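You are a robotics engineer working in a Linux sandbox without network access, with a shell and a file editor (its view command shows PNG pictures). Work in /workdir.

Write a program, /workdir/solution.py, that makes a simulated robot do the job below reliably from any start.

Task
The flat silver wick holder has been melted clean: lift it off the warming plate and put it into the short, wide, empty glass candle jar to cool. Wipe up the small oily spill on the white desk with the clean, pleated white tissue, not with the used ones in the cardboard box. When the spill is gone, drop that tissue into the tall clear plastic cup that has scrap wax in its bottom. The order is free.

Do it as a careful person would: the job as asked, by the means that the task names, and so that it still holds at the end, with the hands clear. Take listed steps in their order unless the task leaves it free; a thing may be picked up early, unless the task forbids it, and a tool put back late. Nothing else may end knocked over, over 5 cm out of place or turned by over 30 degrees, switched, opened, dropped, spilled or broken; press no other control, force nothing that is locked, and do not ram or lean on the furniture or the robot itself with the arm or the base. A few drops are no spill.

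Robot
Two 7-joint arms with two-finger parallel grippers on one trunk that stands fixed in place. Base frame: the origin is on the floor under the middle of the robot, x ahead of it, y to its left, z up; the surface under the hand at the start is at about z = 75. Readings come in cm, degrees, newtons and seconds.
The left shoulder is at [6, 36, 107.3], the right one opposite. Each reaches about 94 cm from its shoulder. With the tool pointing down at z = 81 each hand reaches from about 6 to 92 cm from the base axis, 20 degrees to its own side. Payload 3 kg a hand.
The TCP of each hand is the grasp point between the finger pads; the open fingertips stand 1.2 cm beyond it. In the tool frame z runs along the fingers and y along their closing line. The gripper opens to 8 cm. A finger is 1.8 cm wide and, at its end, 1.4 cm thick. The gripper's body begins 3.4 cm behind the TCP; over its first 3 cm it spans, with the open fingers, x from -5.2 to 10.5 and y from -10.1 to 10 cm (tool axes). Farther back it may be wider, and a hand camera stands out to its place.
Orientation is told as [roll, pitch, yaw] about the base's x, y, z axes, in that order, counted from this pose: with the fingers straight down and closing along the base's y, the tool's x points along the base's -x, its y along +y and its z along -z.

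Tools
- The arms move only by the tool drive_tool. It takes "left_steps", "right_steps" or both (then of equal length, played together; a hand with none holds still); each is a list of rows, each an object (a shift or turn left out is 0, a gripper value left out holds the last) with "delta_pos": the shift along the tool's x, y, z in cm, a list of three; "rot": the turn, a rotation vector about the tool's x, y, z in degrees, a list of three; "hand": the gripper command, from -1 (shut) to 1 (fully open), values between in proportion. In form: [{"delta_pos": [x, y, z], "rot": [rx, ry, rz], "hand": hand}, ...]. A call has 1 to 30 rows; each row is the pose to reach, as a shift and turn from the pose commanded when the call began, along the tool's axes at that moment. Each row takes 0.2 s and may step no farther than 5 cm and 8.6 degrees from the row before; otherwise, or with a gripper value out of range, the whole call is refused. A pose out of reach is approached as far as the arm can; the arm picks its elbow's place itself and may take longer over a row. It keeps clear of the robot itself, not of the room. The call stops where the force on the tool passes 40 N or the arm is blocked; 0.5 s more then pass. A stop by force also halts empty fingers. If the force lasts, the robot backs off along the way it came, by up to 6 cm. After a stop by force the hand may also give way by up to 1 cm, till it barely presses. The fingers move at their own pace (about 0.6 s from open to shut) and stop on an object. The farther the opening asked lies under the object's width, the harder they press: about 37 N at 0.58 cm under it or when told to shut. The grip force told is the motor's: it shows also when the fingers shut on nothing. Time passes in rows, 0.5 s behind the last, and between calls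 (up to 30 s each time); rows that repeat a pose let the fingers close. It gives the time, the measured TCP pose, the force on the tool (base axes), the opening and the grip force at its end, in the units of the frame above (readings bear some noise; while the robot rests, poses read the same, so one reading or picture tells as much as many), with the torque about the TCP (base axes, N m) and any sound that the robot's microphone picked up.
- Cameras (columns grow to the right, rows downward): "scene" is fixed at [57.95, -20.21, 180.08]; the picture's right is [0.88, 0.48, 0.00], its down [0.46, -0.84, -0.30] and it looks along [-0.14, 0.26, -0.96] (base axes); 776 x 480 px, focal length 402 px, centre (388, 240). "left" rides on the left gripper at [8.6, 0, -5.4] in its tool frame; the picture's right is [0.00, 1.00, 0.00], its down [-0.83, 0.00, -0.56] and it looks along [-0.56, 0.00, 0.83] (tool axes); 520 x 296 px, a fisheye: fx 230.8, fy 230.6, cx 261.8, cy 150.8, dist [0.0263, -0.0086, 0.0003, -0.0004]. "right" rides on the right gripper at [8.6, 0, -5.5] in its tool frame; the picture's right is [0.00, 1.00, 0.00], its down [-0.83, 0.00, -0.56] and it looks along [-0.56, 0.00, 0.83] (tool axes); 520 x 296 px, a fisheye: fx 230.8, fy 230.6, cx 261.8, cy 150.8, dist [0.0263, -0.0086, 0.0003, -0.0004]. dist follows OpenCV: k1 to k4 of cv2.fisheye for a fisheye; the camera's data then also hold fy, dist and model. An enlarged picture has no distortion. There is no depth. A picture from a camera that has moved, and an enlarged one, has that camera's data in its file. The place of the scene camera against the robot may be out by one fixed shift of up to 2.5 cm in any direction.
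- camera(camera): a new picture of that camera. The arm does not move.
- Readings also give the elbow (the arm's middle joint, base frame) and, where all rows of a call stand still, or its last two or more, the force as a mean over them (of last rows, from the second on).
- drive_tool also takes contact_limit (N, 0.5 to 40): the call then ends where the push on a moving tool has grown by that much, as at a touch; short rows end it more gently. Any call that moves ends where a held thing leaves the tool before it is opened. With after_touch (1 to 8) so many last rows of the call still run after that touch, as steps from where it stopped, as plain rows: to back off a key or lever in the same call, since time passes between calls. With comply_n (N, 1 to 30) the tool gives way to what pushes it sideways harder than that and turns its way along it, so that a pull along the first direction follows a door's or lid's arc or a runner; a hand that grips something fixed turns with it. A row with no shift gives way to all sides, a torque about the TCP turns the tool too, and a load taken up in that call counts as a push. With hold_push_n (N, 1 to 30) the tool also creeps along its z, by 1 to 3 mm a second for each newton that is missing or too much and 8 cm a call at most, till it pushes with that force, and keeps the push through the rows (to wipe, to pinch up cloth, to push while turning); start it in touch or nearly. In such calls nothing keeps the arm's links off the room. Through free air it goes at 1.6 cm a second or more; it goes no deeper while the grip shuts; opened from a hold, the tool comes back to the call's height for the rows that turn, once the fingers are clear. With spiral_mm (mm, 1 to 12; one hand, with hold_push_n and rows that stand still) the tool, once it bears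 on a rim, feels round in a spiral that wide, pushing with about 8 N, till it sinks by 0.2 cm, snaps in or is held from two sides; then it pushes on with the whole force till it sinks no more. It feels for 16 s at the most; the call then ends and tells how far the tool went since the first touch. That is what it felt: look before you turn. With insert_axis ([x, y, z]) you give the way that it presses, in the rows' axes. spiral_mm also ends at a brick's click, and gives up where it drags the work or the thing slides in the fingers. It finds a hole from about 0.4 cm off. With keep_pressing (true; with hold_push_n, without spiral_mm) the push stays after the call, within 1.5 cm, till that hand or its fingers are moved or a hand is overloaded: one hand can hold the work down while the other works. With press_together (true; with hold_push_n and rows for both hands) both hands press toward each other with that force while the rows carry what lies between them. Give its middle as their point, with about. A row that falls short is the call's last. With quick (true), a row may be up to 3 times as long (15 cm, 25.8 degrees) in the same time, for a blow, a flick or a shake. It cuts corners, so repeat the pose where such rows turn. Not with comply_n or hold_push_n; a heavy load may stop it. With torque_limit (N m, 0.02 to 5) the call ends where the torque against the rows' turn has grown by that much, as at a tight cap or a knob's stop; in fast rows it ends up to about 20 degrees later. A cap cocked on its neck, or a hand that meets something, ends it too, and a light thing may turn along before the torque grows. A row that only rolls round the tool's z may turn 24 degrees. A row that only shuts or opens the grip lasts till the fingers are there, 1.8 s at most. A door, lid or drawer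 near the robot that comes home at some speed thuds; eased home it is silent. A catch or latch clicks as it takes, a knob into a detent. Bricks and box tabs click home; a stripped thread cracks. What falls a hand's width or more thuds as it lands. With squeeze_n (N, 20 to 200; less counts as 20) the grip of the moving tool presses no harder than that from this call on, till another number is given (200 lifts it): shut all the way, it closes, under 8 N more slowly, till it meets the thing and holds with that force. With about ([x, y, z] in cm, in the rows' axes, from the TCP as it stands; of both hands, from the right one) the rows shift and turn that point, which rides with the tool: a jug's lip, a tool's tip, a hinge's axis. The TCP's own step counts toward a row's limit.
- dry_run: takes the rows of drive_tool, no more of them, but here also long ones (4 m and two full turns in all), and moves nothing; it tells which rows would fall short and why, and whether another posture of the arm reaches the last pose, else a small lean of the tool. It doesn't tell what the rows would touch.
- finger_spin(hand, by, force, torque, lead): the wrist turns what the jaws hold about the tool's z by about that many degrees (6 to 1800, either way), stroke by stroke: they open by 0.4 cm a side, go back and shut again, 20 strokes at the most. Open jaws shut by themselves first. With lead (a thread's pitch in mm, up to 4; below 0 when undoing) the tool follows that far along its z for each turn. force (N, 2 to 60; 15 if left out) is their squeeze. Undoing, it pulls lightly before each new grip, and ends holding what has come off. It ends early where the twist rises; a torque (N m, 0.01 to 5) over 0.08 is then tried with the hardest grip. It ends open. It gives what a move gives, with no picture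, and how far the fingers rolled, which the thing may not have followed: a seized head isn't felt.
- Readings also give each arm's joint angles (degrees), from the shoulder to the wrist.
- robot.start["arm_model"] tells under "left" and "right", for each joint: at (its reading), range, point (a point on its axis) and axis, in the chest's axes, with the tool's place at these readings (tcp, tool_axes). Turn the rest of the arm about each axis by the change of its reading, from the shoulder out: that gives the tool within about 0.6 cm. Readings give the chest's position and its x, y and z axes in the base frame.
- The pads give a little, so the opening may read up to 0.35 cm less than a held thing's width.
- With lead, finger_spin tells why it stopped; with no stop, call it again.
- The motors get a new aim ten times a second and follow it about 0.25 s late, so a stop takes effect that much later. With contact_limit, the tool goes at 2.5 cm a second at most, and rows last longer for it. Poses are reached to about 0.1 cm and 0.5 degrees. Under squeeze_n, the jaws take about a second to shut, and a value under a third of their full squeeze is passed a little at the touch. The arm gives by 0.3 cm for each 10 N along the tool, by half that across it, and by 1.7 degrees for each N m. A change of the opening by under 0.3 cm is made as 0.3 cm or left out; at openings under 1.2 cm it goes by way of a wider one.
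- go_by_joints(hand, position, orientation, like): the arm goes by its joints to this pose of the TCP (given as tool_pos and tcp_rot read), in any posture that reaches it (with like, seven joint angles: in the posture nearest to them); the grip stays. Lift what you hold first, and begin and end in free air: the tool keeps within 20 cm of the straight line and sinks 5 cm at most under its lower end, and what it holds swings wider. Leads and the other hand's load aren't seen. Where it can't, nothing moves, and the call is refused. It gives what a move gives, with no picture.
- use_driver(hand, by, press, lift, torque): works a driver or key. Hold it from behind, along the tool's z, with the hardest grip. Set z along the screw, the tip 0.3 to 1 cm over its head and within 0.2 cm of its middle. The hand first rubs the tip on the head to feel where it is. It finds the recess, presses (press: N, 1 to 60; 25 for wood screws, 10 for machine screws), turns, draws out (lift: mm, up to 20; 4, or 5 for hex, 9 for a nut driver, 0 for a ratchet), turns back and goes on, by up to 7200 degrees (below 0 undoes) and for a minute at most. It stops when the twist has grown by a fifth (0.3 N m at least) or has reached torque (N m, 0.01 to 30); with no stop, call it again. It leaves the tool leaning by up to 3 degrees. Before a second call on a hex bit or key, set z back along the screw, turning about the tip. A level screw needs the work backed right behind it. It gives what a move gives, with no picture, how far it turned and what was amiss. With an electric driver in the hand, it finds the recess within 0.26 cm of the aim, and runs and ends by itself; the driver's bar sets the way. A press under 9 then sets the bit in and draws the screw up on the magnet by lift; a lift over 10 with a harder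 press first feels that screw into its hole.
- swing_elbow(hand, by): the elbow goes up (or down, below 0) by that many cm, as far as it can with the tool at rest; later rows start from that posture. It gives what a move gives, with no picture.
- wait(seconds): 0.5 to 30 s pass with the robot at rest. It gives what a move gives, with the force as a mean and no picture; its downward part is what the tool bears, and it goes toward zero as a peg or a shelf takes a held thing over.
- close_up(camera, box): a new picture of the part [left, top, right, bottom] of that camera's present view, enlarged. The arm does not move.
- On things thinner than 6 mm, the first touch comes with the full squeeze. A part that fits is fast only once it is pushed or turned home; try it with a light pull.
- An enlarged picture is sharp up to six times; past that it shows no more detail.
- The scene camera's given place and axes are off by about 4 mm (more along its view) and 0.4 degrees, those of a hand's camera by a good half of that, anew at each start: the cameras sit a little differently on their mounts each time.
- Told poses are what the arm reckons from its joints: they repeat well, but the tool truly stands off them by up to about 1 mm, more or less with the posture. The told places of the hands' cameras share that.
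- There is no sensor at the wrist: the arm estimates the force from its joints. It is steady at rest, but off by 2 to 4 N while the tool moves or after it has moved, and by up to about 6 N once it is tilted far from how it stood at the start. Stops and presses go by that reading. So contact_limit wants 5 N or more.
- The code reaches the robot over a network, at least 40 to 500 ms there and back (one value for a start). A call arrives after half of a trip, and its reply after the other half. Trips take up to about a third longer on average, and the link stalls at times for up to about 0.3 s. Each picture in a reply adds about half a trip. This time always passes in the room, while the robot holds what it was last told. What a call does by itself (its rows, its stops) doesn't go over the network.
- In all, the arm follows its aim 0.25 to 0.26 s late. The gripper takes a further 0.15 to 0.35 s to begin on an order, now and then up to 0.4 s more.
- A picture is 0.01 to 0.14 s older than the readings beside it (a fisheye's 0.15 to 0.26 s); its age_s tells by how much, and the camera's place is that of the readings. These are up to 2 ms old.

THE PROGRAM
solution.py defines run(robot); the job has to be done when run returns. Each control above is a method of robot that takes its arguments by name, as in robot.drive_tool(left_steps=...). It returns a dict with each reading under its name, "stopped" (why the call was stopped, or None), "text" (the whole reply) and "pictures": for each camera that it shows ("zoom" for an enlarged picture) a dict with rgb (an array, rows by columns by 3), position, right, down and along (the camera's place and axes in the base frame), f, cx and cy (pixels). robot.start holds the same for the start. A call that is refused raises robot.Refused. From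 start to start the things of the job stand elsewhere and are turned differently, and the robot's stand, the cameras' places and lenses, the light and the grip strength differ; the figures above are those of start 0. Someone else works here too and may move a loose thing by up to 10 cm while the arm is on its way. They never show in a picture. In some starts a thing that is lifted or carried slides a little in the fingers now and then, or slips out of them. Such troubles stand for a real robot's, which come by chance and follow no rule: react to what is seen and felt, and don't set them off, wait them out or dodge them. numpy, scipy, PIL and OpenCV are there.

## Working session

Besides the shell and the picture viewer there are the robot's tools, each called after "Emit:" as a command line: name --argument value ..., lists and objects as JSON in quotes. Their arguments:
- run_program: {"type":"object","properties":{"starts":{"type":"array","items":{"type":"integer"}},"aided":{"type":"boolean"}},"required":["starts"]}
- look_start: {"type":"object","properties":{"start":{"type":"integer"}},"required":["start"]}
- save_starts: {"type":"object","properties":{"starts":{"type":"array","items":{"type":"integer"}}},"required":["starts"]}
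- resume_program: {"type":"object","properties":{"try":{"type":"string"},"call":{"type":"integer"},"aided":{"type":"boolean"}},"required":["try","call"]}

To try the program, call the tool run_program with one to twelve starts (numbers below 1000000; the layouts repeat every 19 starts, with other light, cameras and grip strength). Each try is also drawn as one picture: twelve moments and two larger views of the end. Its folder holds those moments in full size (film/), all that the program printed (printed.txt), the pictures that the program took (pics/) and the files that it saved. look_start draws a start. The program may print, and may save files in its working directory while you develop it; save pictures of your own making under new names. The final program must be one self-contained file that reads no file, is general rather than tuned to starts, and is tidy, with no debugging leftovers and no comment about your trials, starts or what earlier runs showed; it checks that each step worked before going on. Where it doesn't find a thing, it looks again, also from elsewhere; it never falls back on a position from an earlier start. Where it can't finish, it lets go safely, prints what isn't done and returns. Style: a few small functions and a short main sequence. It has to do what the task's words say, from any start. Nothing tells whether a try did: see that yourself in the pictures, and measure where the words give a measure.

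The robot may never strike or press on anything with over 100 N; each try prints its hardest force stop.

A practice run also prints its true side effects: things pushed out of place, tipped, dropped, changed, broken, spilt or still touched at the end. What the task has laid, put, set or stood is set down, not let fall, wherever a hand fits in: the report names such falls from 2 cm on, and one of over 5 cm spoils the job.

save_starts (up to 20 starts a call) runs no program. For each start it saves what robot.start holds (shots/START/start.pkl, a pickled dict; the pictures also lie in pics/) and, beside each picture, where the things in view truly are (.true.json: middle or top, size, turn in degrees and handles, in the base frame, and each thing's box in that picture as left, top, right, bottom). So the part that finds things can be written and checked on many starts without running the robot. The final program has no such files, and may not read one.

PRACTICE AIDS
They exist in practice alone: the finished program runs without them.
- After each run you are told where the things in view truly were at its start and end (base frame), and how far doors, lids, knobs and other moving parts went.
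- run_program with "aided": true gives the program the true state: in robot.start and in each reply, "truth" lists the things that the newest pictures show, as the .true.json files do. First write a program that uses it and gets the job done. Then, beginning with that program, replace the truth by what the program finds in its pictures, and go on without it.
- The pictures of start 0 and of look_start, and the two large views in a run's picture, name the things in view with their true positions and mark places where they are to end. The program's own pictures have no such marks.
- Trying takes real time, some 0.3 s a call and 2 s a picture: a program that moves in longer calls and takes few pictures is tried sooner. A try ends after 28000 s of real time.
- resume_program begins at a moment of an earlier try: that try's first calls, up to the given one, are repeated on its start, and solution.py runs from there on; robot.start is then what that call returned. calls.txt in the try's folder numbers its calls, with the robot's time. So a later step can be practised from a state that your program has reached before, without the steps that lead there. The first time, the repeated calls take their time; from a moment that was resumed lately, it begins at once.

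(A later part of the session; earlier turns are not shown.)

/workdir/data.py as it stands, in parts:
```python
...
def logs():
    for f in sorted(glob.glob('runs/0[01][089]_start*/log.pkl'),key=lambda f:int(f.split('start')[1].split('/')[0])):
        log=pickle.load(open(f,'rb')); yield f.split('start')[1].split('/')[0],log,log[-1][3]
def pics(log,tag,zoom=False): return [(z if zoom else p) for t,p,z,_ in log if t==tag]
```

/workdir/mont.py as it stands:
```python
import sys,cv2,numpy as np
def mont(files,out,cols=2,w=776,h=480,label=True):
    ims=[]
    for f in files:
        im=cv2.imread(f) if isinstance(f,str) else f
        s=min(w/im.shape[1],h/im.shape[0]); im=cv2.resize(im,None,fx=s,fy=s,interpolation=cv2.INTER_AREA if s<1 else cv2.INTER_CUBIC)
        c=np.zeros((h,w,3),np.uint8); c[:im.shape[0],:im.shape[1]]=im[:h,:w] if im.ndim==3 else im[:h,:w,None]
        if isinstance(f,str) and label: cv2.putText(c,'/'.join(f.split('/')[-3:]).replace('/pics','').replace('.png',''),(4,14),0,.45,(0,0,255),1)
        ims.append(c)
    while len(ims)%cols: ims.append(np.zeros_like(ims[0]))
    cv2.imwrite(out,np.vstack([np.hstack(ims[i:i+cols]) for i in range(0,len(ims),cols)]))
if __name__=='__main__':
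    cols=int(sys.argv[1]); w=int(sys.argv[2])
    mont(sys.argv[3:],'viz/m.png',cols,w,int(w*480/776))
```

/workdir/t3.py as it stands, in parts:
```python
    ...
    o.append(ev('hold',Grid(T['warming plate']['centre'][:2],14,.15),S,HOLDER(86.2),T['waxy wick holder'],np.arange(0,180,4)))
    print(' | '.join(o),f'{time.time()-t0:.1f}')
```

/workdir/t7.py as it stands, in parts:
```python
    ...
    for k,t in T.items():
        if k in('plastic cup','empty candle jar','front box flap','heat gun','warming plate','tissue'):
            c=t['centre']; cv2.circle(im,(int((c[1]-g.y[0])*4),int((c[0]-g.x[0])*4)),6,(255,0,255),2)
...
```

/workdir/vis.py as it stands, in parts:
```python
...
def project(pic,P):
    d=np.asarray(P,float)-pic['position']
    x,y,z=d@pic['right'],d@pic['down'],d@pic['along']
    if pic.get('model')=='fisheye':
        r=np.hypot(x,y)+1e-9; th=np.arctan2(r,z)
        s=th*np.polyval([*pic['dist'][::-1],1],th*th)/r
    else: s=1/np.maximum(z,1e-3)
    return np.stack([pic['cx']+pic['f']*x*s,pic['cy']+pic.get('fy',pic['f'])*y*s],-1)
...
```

View /workdir/viz/m.png

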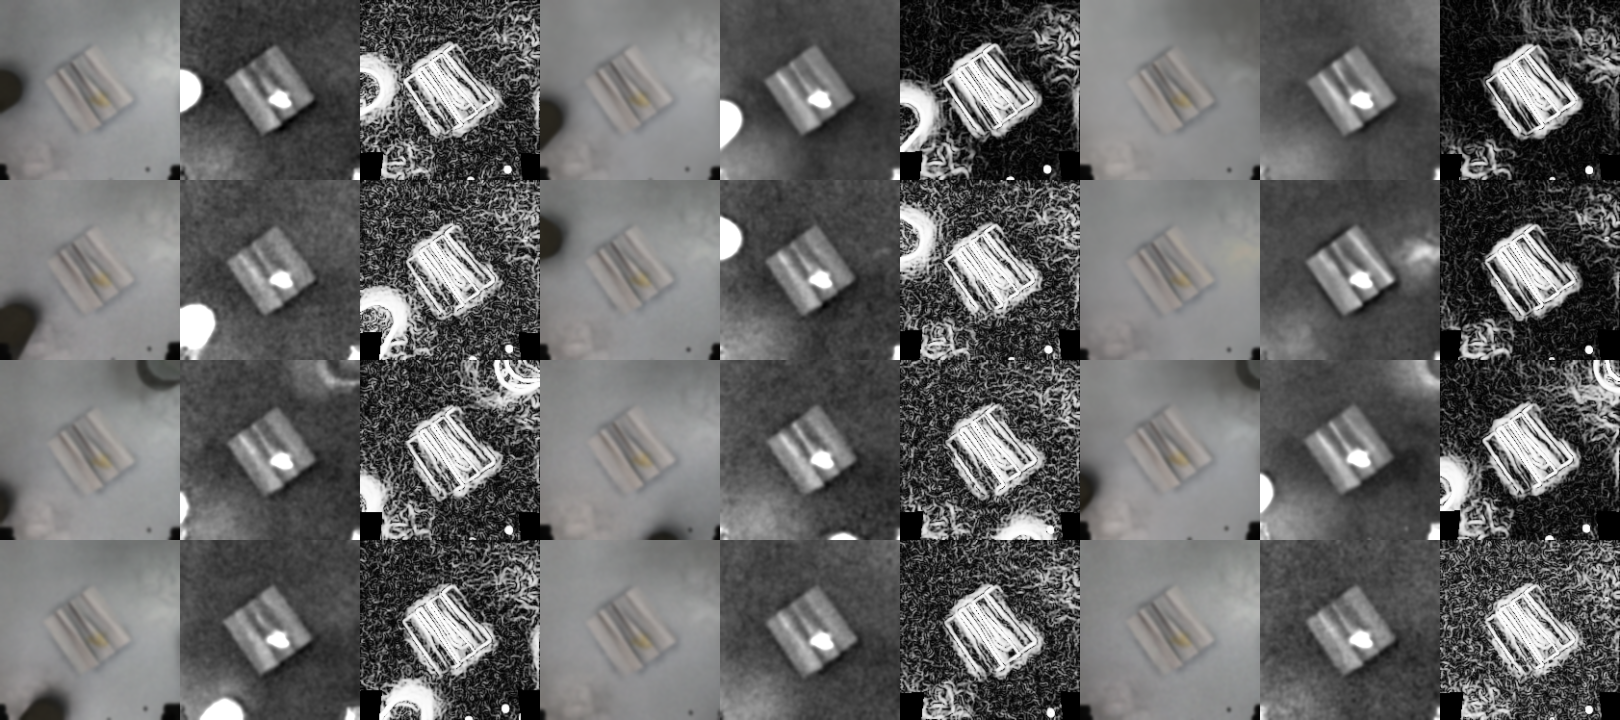

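```bash
cd /workdir && cat > p1.py <<'E'
"""Puts the wick holder into the jar, wipes up the spill and drops the tissue into the cup.

Lengths are in cm and angles in degrees. Places on the desk are complex numbers, x + iy.
"""
from collections import namedtuple

import cv2
import numpy as np
from scipy.spatial.transform import Rotation

DESK, JAR_FLOOR, JAR_RIM, CUP_RIM, HOUSING, PLATE_TOP, FLAP = 75.0, 75.7, 83.8, 90.0, 83.0, 86.2, 97.4

Found = namedtuple("Found", "place angle score")


class Trouble(Exception):
    """A step has not worked."""


def unit(angle):
    return np.exp(1j * np.radians(angle))


def xyz(place, z):
    return np.stack(np.broadcast_arrays(np.real(place), np.imag(place), z), -1)


# ---------------------------------------------------------------- pictures

def project(pic, points):
    ray = points - pic["position"]
    x, y, z = ray @ pic["right"], ray @ pic["down"], ray @ pic["along"]
    if pic.get("model") == "fisheye":
        r = np.hypot(x, y) + 1e-9
        angle = np.arctan2(r, z)
        scale = angle * np.polyval([*pic["dist"][::-1], 1], angle ** 2) / r
    else:
        scale = 1 / np.maximum(z, 1e-3)
    return np.stack([pic["cx"] + pic["f"] * x * scale, pic["cy"] + pic.get("fy", pic["f"]) * y * scale], -1)


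def prepare(pic, opening):
    """Adds to a hand camera's picture its log colours, taken against the desk's white, and the part free of the hand."""
    row, column = np.indices(pic["rgb"].shape[:2])
    x, y = np.abs(column - pic["cx"]) / pic["f"], (row - pic["cy"]) / pic["f"]
    fingers = (y > 0.22) & (x > 0.047 * opening - 0.04) & (x < 0.06 * opening + 0.13 + (y - 0.22))
    free = (np.hypot(x, y) < 1.08) & (y < 0.62 - 0.2 * x) & ~fingers
    tone = np.log(pic["rgb"] + np.float32(12))
    seen = tone[free]
    white = (seen.mean(1) >= np.median(seen.mean(1))) & (np.ptp(seen, axis=1) <= max(0.2, np.ptp(seen, axis=1).min()))
    return dict(pic, tone=tone - np.median(seen[white], 0), free=free.astype(np.uint8))


def without(pic, things):
    """The picture with the parts blanked that these point sets cover."""
    free = pic["free"].copy()
    for points in things:
        cv2.fillConvexPoly(free, cv2.convexHull(project(pic, points).astype(np.int32)), 0)
    return dict(pic, free=free)


class Grid:
    """A level square of cells onto which pictures are drawn."""

    def __init__(self, centre, half, cell):
        steps = np.arange(-round(half / cell), round(half / cell) + 1) * cell
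        self.cell, self.places = cell, centre + steps[:, None] + 1j * steps

    def view(self, pic, z):
        """The picture's colours at height z, and the cells that it shows."""
        pixels = project(pic, xyz(self.places, z)).astype(np.float32) - 0.5
        seen = cv2.erode(cv2.remap(pic["free"], pixels, None, cv2.INTER_NEAREST), np.ones((5, 5), np.uint8))
        return cv2.remap(pic["tone"], pixels, None, cv2.INTER_LINEAR, borderMode=cv2.BORDER_REPLICATE), seen > 0

    def mean(self, pics, z, measure):
        """A measure of the colours at height z, averaged over the pictures; cells shown by few count less."""
        views = [self.view(pic, z) for pic in pics]
        return sum(measure(tone) * seen for tone, seen in views) / (sum(seen for _, seen in views) + 0.5)

    def blur(self, values, sigma):
        return cv2.GaussianBlur(np.float32(values), (0, 0), sigma / self.cell)

    def ring_mean(self, values, inner, outer):
        distance = np.abs(Grid(0, outer, self.cell).places)
        ring = (distance >= inner) & (distance <= outer)
        return cv2.filter2D(np.float32(values), -1, np.float32(ring / ring.sum()))


def edges(tone, soft):
    """Edges as complex numbers: twice the normal's angle, and a size that levels off at 1."""
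    smooth = cv2.GaussianBlur(tone, (0, 0), 0.8)
    squared = (((cv2.Sobel(smooth, -1, 0, 1) + 1j * cv2.Sobel(smooth, -1, 1, 0)) / 8) ** 2).mean(-1)
    return squared / (np.abs(squared) + soft ** 2)


# ---------------------------------------------------------------- outlines of the things

def outline(*lines):
    """Points along polylines, with the edge direction that is to be seen at each."""
    parts = []
    for line in lines:
        for a, b in zip(line[:-1], line[1:]):
            n = max(1, round(abs(b - a) / 0.1))
            parts.append([a + (b - a) * (np.arange(n) + 0.5) / n, np.full(n, -((b - a) / abs(b - a)) ** 2)])
    return np.hstack(parts)


def circle(radius, centre=0, corners=40):
    return centre + radius * unit(np.linspace(0, 360, corners + 1))


def rectangle(length, width):
    return (length * np.array([1, -1, -1, 1, 1]) + 1j * width * np.array([1, 1, -1, -1, 1])) / 2


def mirrored(quarter):
    quarter = np.array(quarter)
    return quarter, -quarter, quarter.conj(), -quarter.conj()


# Each shape is a list of (height, outline, weight).
JAR = [(JAR_RIM, outline(circle(3.9)), 2), (DESK + 0.2, outline(circle(3.7)), 1)]
CUP = [(CUP_RIM, outline(circle(4.15)), 2), (DESK + 2.5, outline(circle(3.15)), 1)]
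PLATE = [(PLATE_TOP, outline(rectangle(20.3, 10.8)), 2), (HOUSING, outline(rectangle(28.2, 15.8)), 1)]
HOLDER = [(0.8, outline(*mirrored([0.66j, 0.8 + 0.69j, 1.6 + 0.78j, 2.4 + 0.92j, 3.15 + 1.12j])), 3),
          (0.25, outline(*mirrored([3.15 + 1.12j, 4.15 + 1.45j, 5 + 1.45j, 5.17 + 0.75j, 5.25])), 3),
          (0.8, outline(*(circle(0.29, s, 9) for s in (-1.85, 0, 1.85))), 2)]


def agreement(field, line, angle, cell):
    """For each cell: how well the edge field agrees with an outline that is turned by angle and laid there."""
    spots, normals = line[0] * unit(angle) / cell, line[1] * unit(2 * angle)
    reach = int(np.abs(spots).max()) + 2
    kernel = np.zeros((2 * reach + 1,) * 2, complex)
    for corner in (0, 1, 1j, 1 + 1j):
        cells = np.floor(spots.real) + 1j * np.floor(spots.imag) + corner
        share = (1 - np.abs((spots - cells).real)) * (1 - np.abs((spots - cells).imag))
        np.add.at(kernel, (reach + cells.real.astype(int), reach + cells.imag.astype(int)), normals * share / len(spots))
    return sum(cv2.filter2D(np.float32(part(field)), -1, np.float32(part(kernel)), borderType=cv2.BORDER_CONSTANT)
               for part in (np.real, np.imag))


def match(shape, pics, grid, angles=(0,), base=0.0, soft=0.01):
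    """Where on the grid, and how turned, a shape fits the pictures best."""
    fields = [grid.mean(pics, base + z, lambda tone: edges(tone, soft)) for z, _, _ in shape]
    best = Found(0, 0, -1)
    for angle in angles:
        fit = sum(weight * agreement(field, line, angle, grid.cell) for field, (_, line, weight) in zip(fields, shape))
        fit /= sum(weight for _, _, weight in shape)
        if fit.max() > best.score:
            best = Found(grid.places.flat[fit.argmax()], angle, fit.max())
    return best


def paper(grid, tone):
    """How much each cell looks like the tissue: light, creased and a little warmer in colour than the desk."""
    smooth = grid.blur(tone, 0.3)
    warmth = smooth[..., 0] - smooth[..., 2]
    pale = (smooth.mean(-1) > -0.5) & (np.abs(warmth) < 0.2)
    desk = pale & (np.abs(warmth) < 0.06)
    warmth = warmth - grid.blur(warmth * desk, 8) / (grid.blur(desk, 8) + 1e-3)
    clear = grid.blur(pale, 0.7) > 0.9
    return clear * np.clip(warmth / 0.02, 0, 1) * grid.blur(np.abs(edges(tone, 0.008)), 0.5)


def oil(tone):
    """How yellow-green each cell is."""
    return np.minimum(tone[..., 1] - tone[..., 2], 3 * (tone[..., 1] - tone[..., 0]) + 0.15)
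E
cat > t9.py <<'E'
from p1 import *; from data import logs,pics; from mont import mont
import time
L=list(logs()); ims=[]
def pts(T):
    c=lambda n: complex(*T[n]['centre'][:2])
    pl=c('warming plate')+unit(T['warming plate']['yaw'])*rectangle(29,18)
    return [np.vstack([xyz(circle(4.5,c('empty candle jar')),z) for z in (75,84)]),np.vstack([xyz(circle(4.6,c('plastic cup')),z) for z in (75,90)]),np.vstack([xyz(pl,z) for z in (75,86)])]
for n,log,T in L:
    t0=time.time(); S=[without(prepare(p,8),pts(T)) for p in pics(log,'survey')]; g=Grid(60+5j,48,.3); tc=complex(*T['tissue']['centre'][:2])
    P=g.mean(S,75.5,lambda t:paper(g,t)); s=g.ring_mean(P,0,5)-g.ring_mean(P,8,10)
    o=f'{n} tis e{abs(g.places.flat[s.argmax()]-tc):.1f} {s.max():.2f}/{s[abs(g.places-tc)>8].max():.2f}'
    O=g.mean(S,75,oil); C=g.mean(S,75,lambda t:np.ptp(t,axis=-1)); s2=g.ring_mean(O,0,1.2)-2*g.ring_mean(C,4,6); sp=g.places.flat[s2.argmax()]
    o+=f' spill {sp-tc:.1f} {s2.max():.2f}/{s2[abs(g.places-sp)>4].max():.2f}'
    if len(ims)<8: ims+=[np.uint8(P*255),np.uint8(np.clip(O*600,0,255))]
    for p in pics(log,'tissue'):
        p=without(prepare(p,8),pts(T)); g=Grid(tc+3+2j,18,.2); P=g.mean([p],75.5,lambda t:paper(g,t)); s=g.ring_mean(P,0,5)-g.ring_mean(P,8,10)
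        c=g.places.flat[s.argmax()]; w=(P>.2)*(abs(g.places-c)<8); c2=(w*g.places).sum()/w.sum()
        a=np.degrees(np.angle((g.mean([p],75.5,lambda t:edges(t,.01))*w).sum()))/2
        o+=f' | e{abs(c-tc):.1f} {abs(c2-tc):.1f} a{a:.0f} {s.max():.2f}/{s[abs(g.places-tc)>8].max():.2f}'
    print(o,f'{time.time()-t0:.1f}')
mont(ims,'viz/m.png',4,321,321)
E
python3 t9.py
```

```text
19 tis e0.3 0.53/0.30 spill -16.8-5.1j 0.12/0.01 | e0.2 0.2 a-54 0.38/0.11 | e0.3 0.5 a-54 0.37/0.10 0.6
20 tis e0.4 0.56/0.29 spill -16.6-5.1j 0.13/0.00 | e0.2 0.2 a-54 0.39/0.09 | e0.2 0.2 a-54 0.39/0.13 0.5
21 tis e0.2 0.55/0.18 spill -16.7-4.9j 0.11/0.00 | e0.3 0.7 a-55 0.34/0.10 | e0.4 0.5 a-54 0.36/0.13 0.5
22 tis e0.3 0.56/0.30 spill -16.9-4.5j 0.13/0.00 | e0.0 0.3 a-54 0.37/0.08 | e0.0 0.1 a-53 0.37/0.10 0.6
23 tis e0.4 0.55/0.32 spill -16.6-4.8j 0.12/0.00 | e0.0 0.2 a-54 0.39/0.11 | e0.3 0.1 a-55 0.41/0.13 0.5
24 tis e0.4 0.57/0.29 spill -16.6-4.8j 0.13/0.00 | e0.0 0.2 a-54 0.34/0.09 | e0.2 0.3 a-54 0.34/0.13 0.5
25 tis e0.3 0.56/0.30 spill -16.5-4.8j 0.11/0.01 | e0.3 0.5 a-54 0.37/0.13 | e0.4 0.5 a-54 0.38/0.17 0.5
26 tis e0.6 0.54/0.30 spill -16.3-4.8j 0.13/0.00 | e0.4 0.5 a-54 0.36/0.15 | e0.4 0.5 a-54 0.36/0.13 0.5
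27 tis e0.1 0.56/0.25 spill -16.6-5.3j 0.11/0.00 | e0.3 0.2 a-54 0.37/0.12 | e0.3 0.2 a-54 0.38/0.15 0.6
28 tis e0.3 0.55/0.32 spill -16.8-4.2j 0.13/0.01 | e0.4 0.4 a-55 0.38/0.08 | e0.2 0.4 a-55 0.39/0.11 0.5
29 tis e0.4 0.57/0.25 spill -16.3-5.0j 0.11/0.00 | e0.2 0.4 a-54 0.37/0.11 | e0.2 0.2 a-54 0.35/0.14 0.6
30 tis e0.3 0.57/0.31 spill -16.5-4.8j 0.13/0.01 | e0.3 0.2 a-54 0.38/0.10 | e0.3 0.2 a-54 0.39/0.12 0.5
31 tis e0.4 0.57/0.29 spill -16.8-4.5j 0.13/0.00 | e0.3 0.3 a-55 0.37/0.11 | e0.3 0.2 a-54 0.37/0.11 0.5
32 tis e0.4 0.53/0.30 spill -16.5-5.1j 0.11/0.00 | e0.2 0.4 a-54 0.35/0.14 | e0.0 0.4 a-53 0.36/0.17 0.5
33 tis e0.6 0.55/0.32 spill -16.8-3.6j 0.13/0.00 | e0.4 0.5 a-54 0.38/0.13 | e0.6 0.3 a-54 0.39/0.11 0.5
34 tis e0.3 0.54/0.28 spill -16.6-5.1j 0.13/0.00 | e0.8 0.5 a-55 0.24/0.10 | e0.6 0.6 a-55 0.29/0.14 0.5
35 tis e0.4 0.52/0.27 spill -16.6-4.8j 0.12/0.00 | e0.3 0.5 a-54 0.33/0.14 | e0.2 0.5 a-53 0.35/0.15 0.5
36 tis e0.0 0.53/0.30 spill -16.5-5.4j 0.12/0.00 | e0.3 0.1 a-53 0.36/0.12 | e0.3 0.1 a-53 0.34/0.10 0.5
37 tis e0.3 0.57/0.28 spill -16.6-5.1j 0.13/0.01 | e0.3 0.1 a-55 0.39/0.09 | e0.2 0.0 a-55 0.38/0.10 0.5
```

View /workdir/viz/m.png

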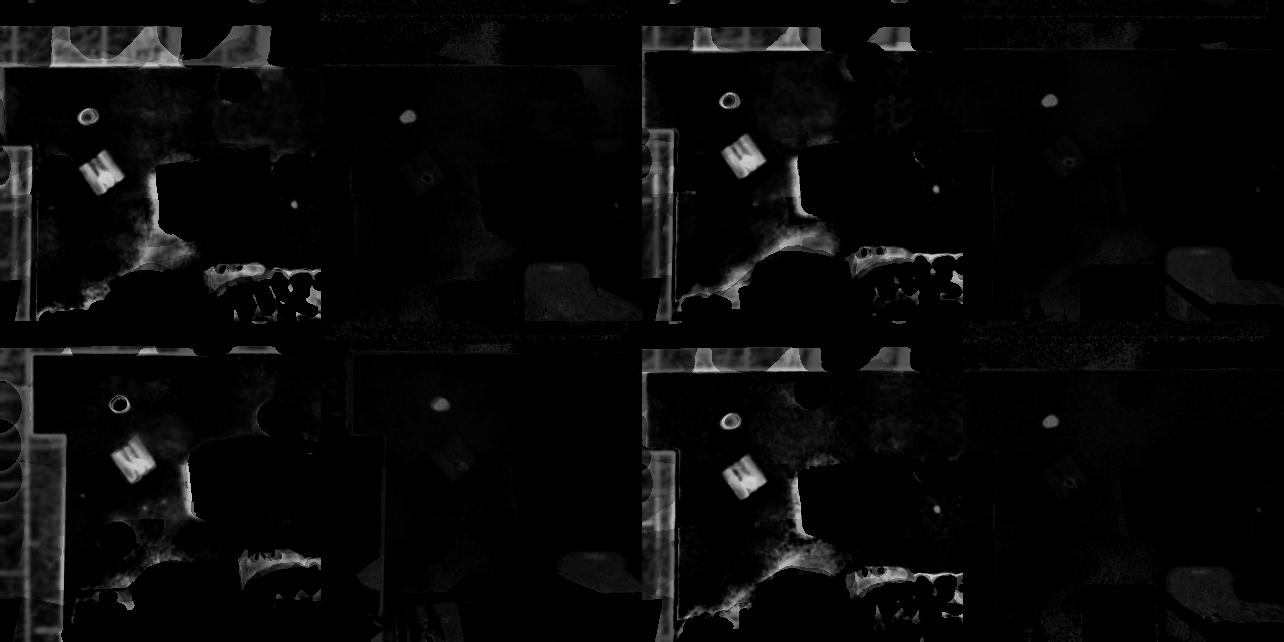

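```bash
cd /workdir && ls runs/004_start0/pics runs/005_start18/pics | tr '\n' ' '; python3 mont.py 3 520 $(ls runs/007_start15/pics/0{18,25,32,37,41,43}_right.png) $(ls runs/004_start0/pics/*_left.png | tail -9)
```

```text
runs/004_start0/pics: 000_left.json 000_left.png 000_right.json 000_right.png 000_scene.json 000_scene.png 004_left.json 004_left.png 005_scene.json 005_scene.png 008_left.json 008_left.png 011_left.json 011_left.png 016_left.json 016_left.png 018_left.json 018_left.png 022_left.json 022_left.png 023_scene.json 023_scene.png 025_left.json 025_left.png 028_left.json 028_left.png 031_left.json 031_left.png 033_left.json 033_left.png 037_left.json 037_left.png  runs/005_start18/pics: 000_left.json 000_left.png 000_right.json 000_right.png 000_scene.json 000_scene.png 005_scene.json 005_scene.png 006_zoom.json 006_zoom.png 008_right.json 008_right.png 009_zoom.json 009_zoom.png 013_left.json 013_left.png 
```

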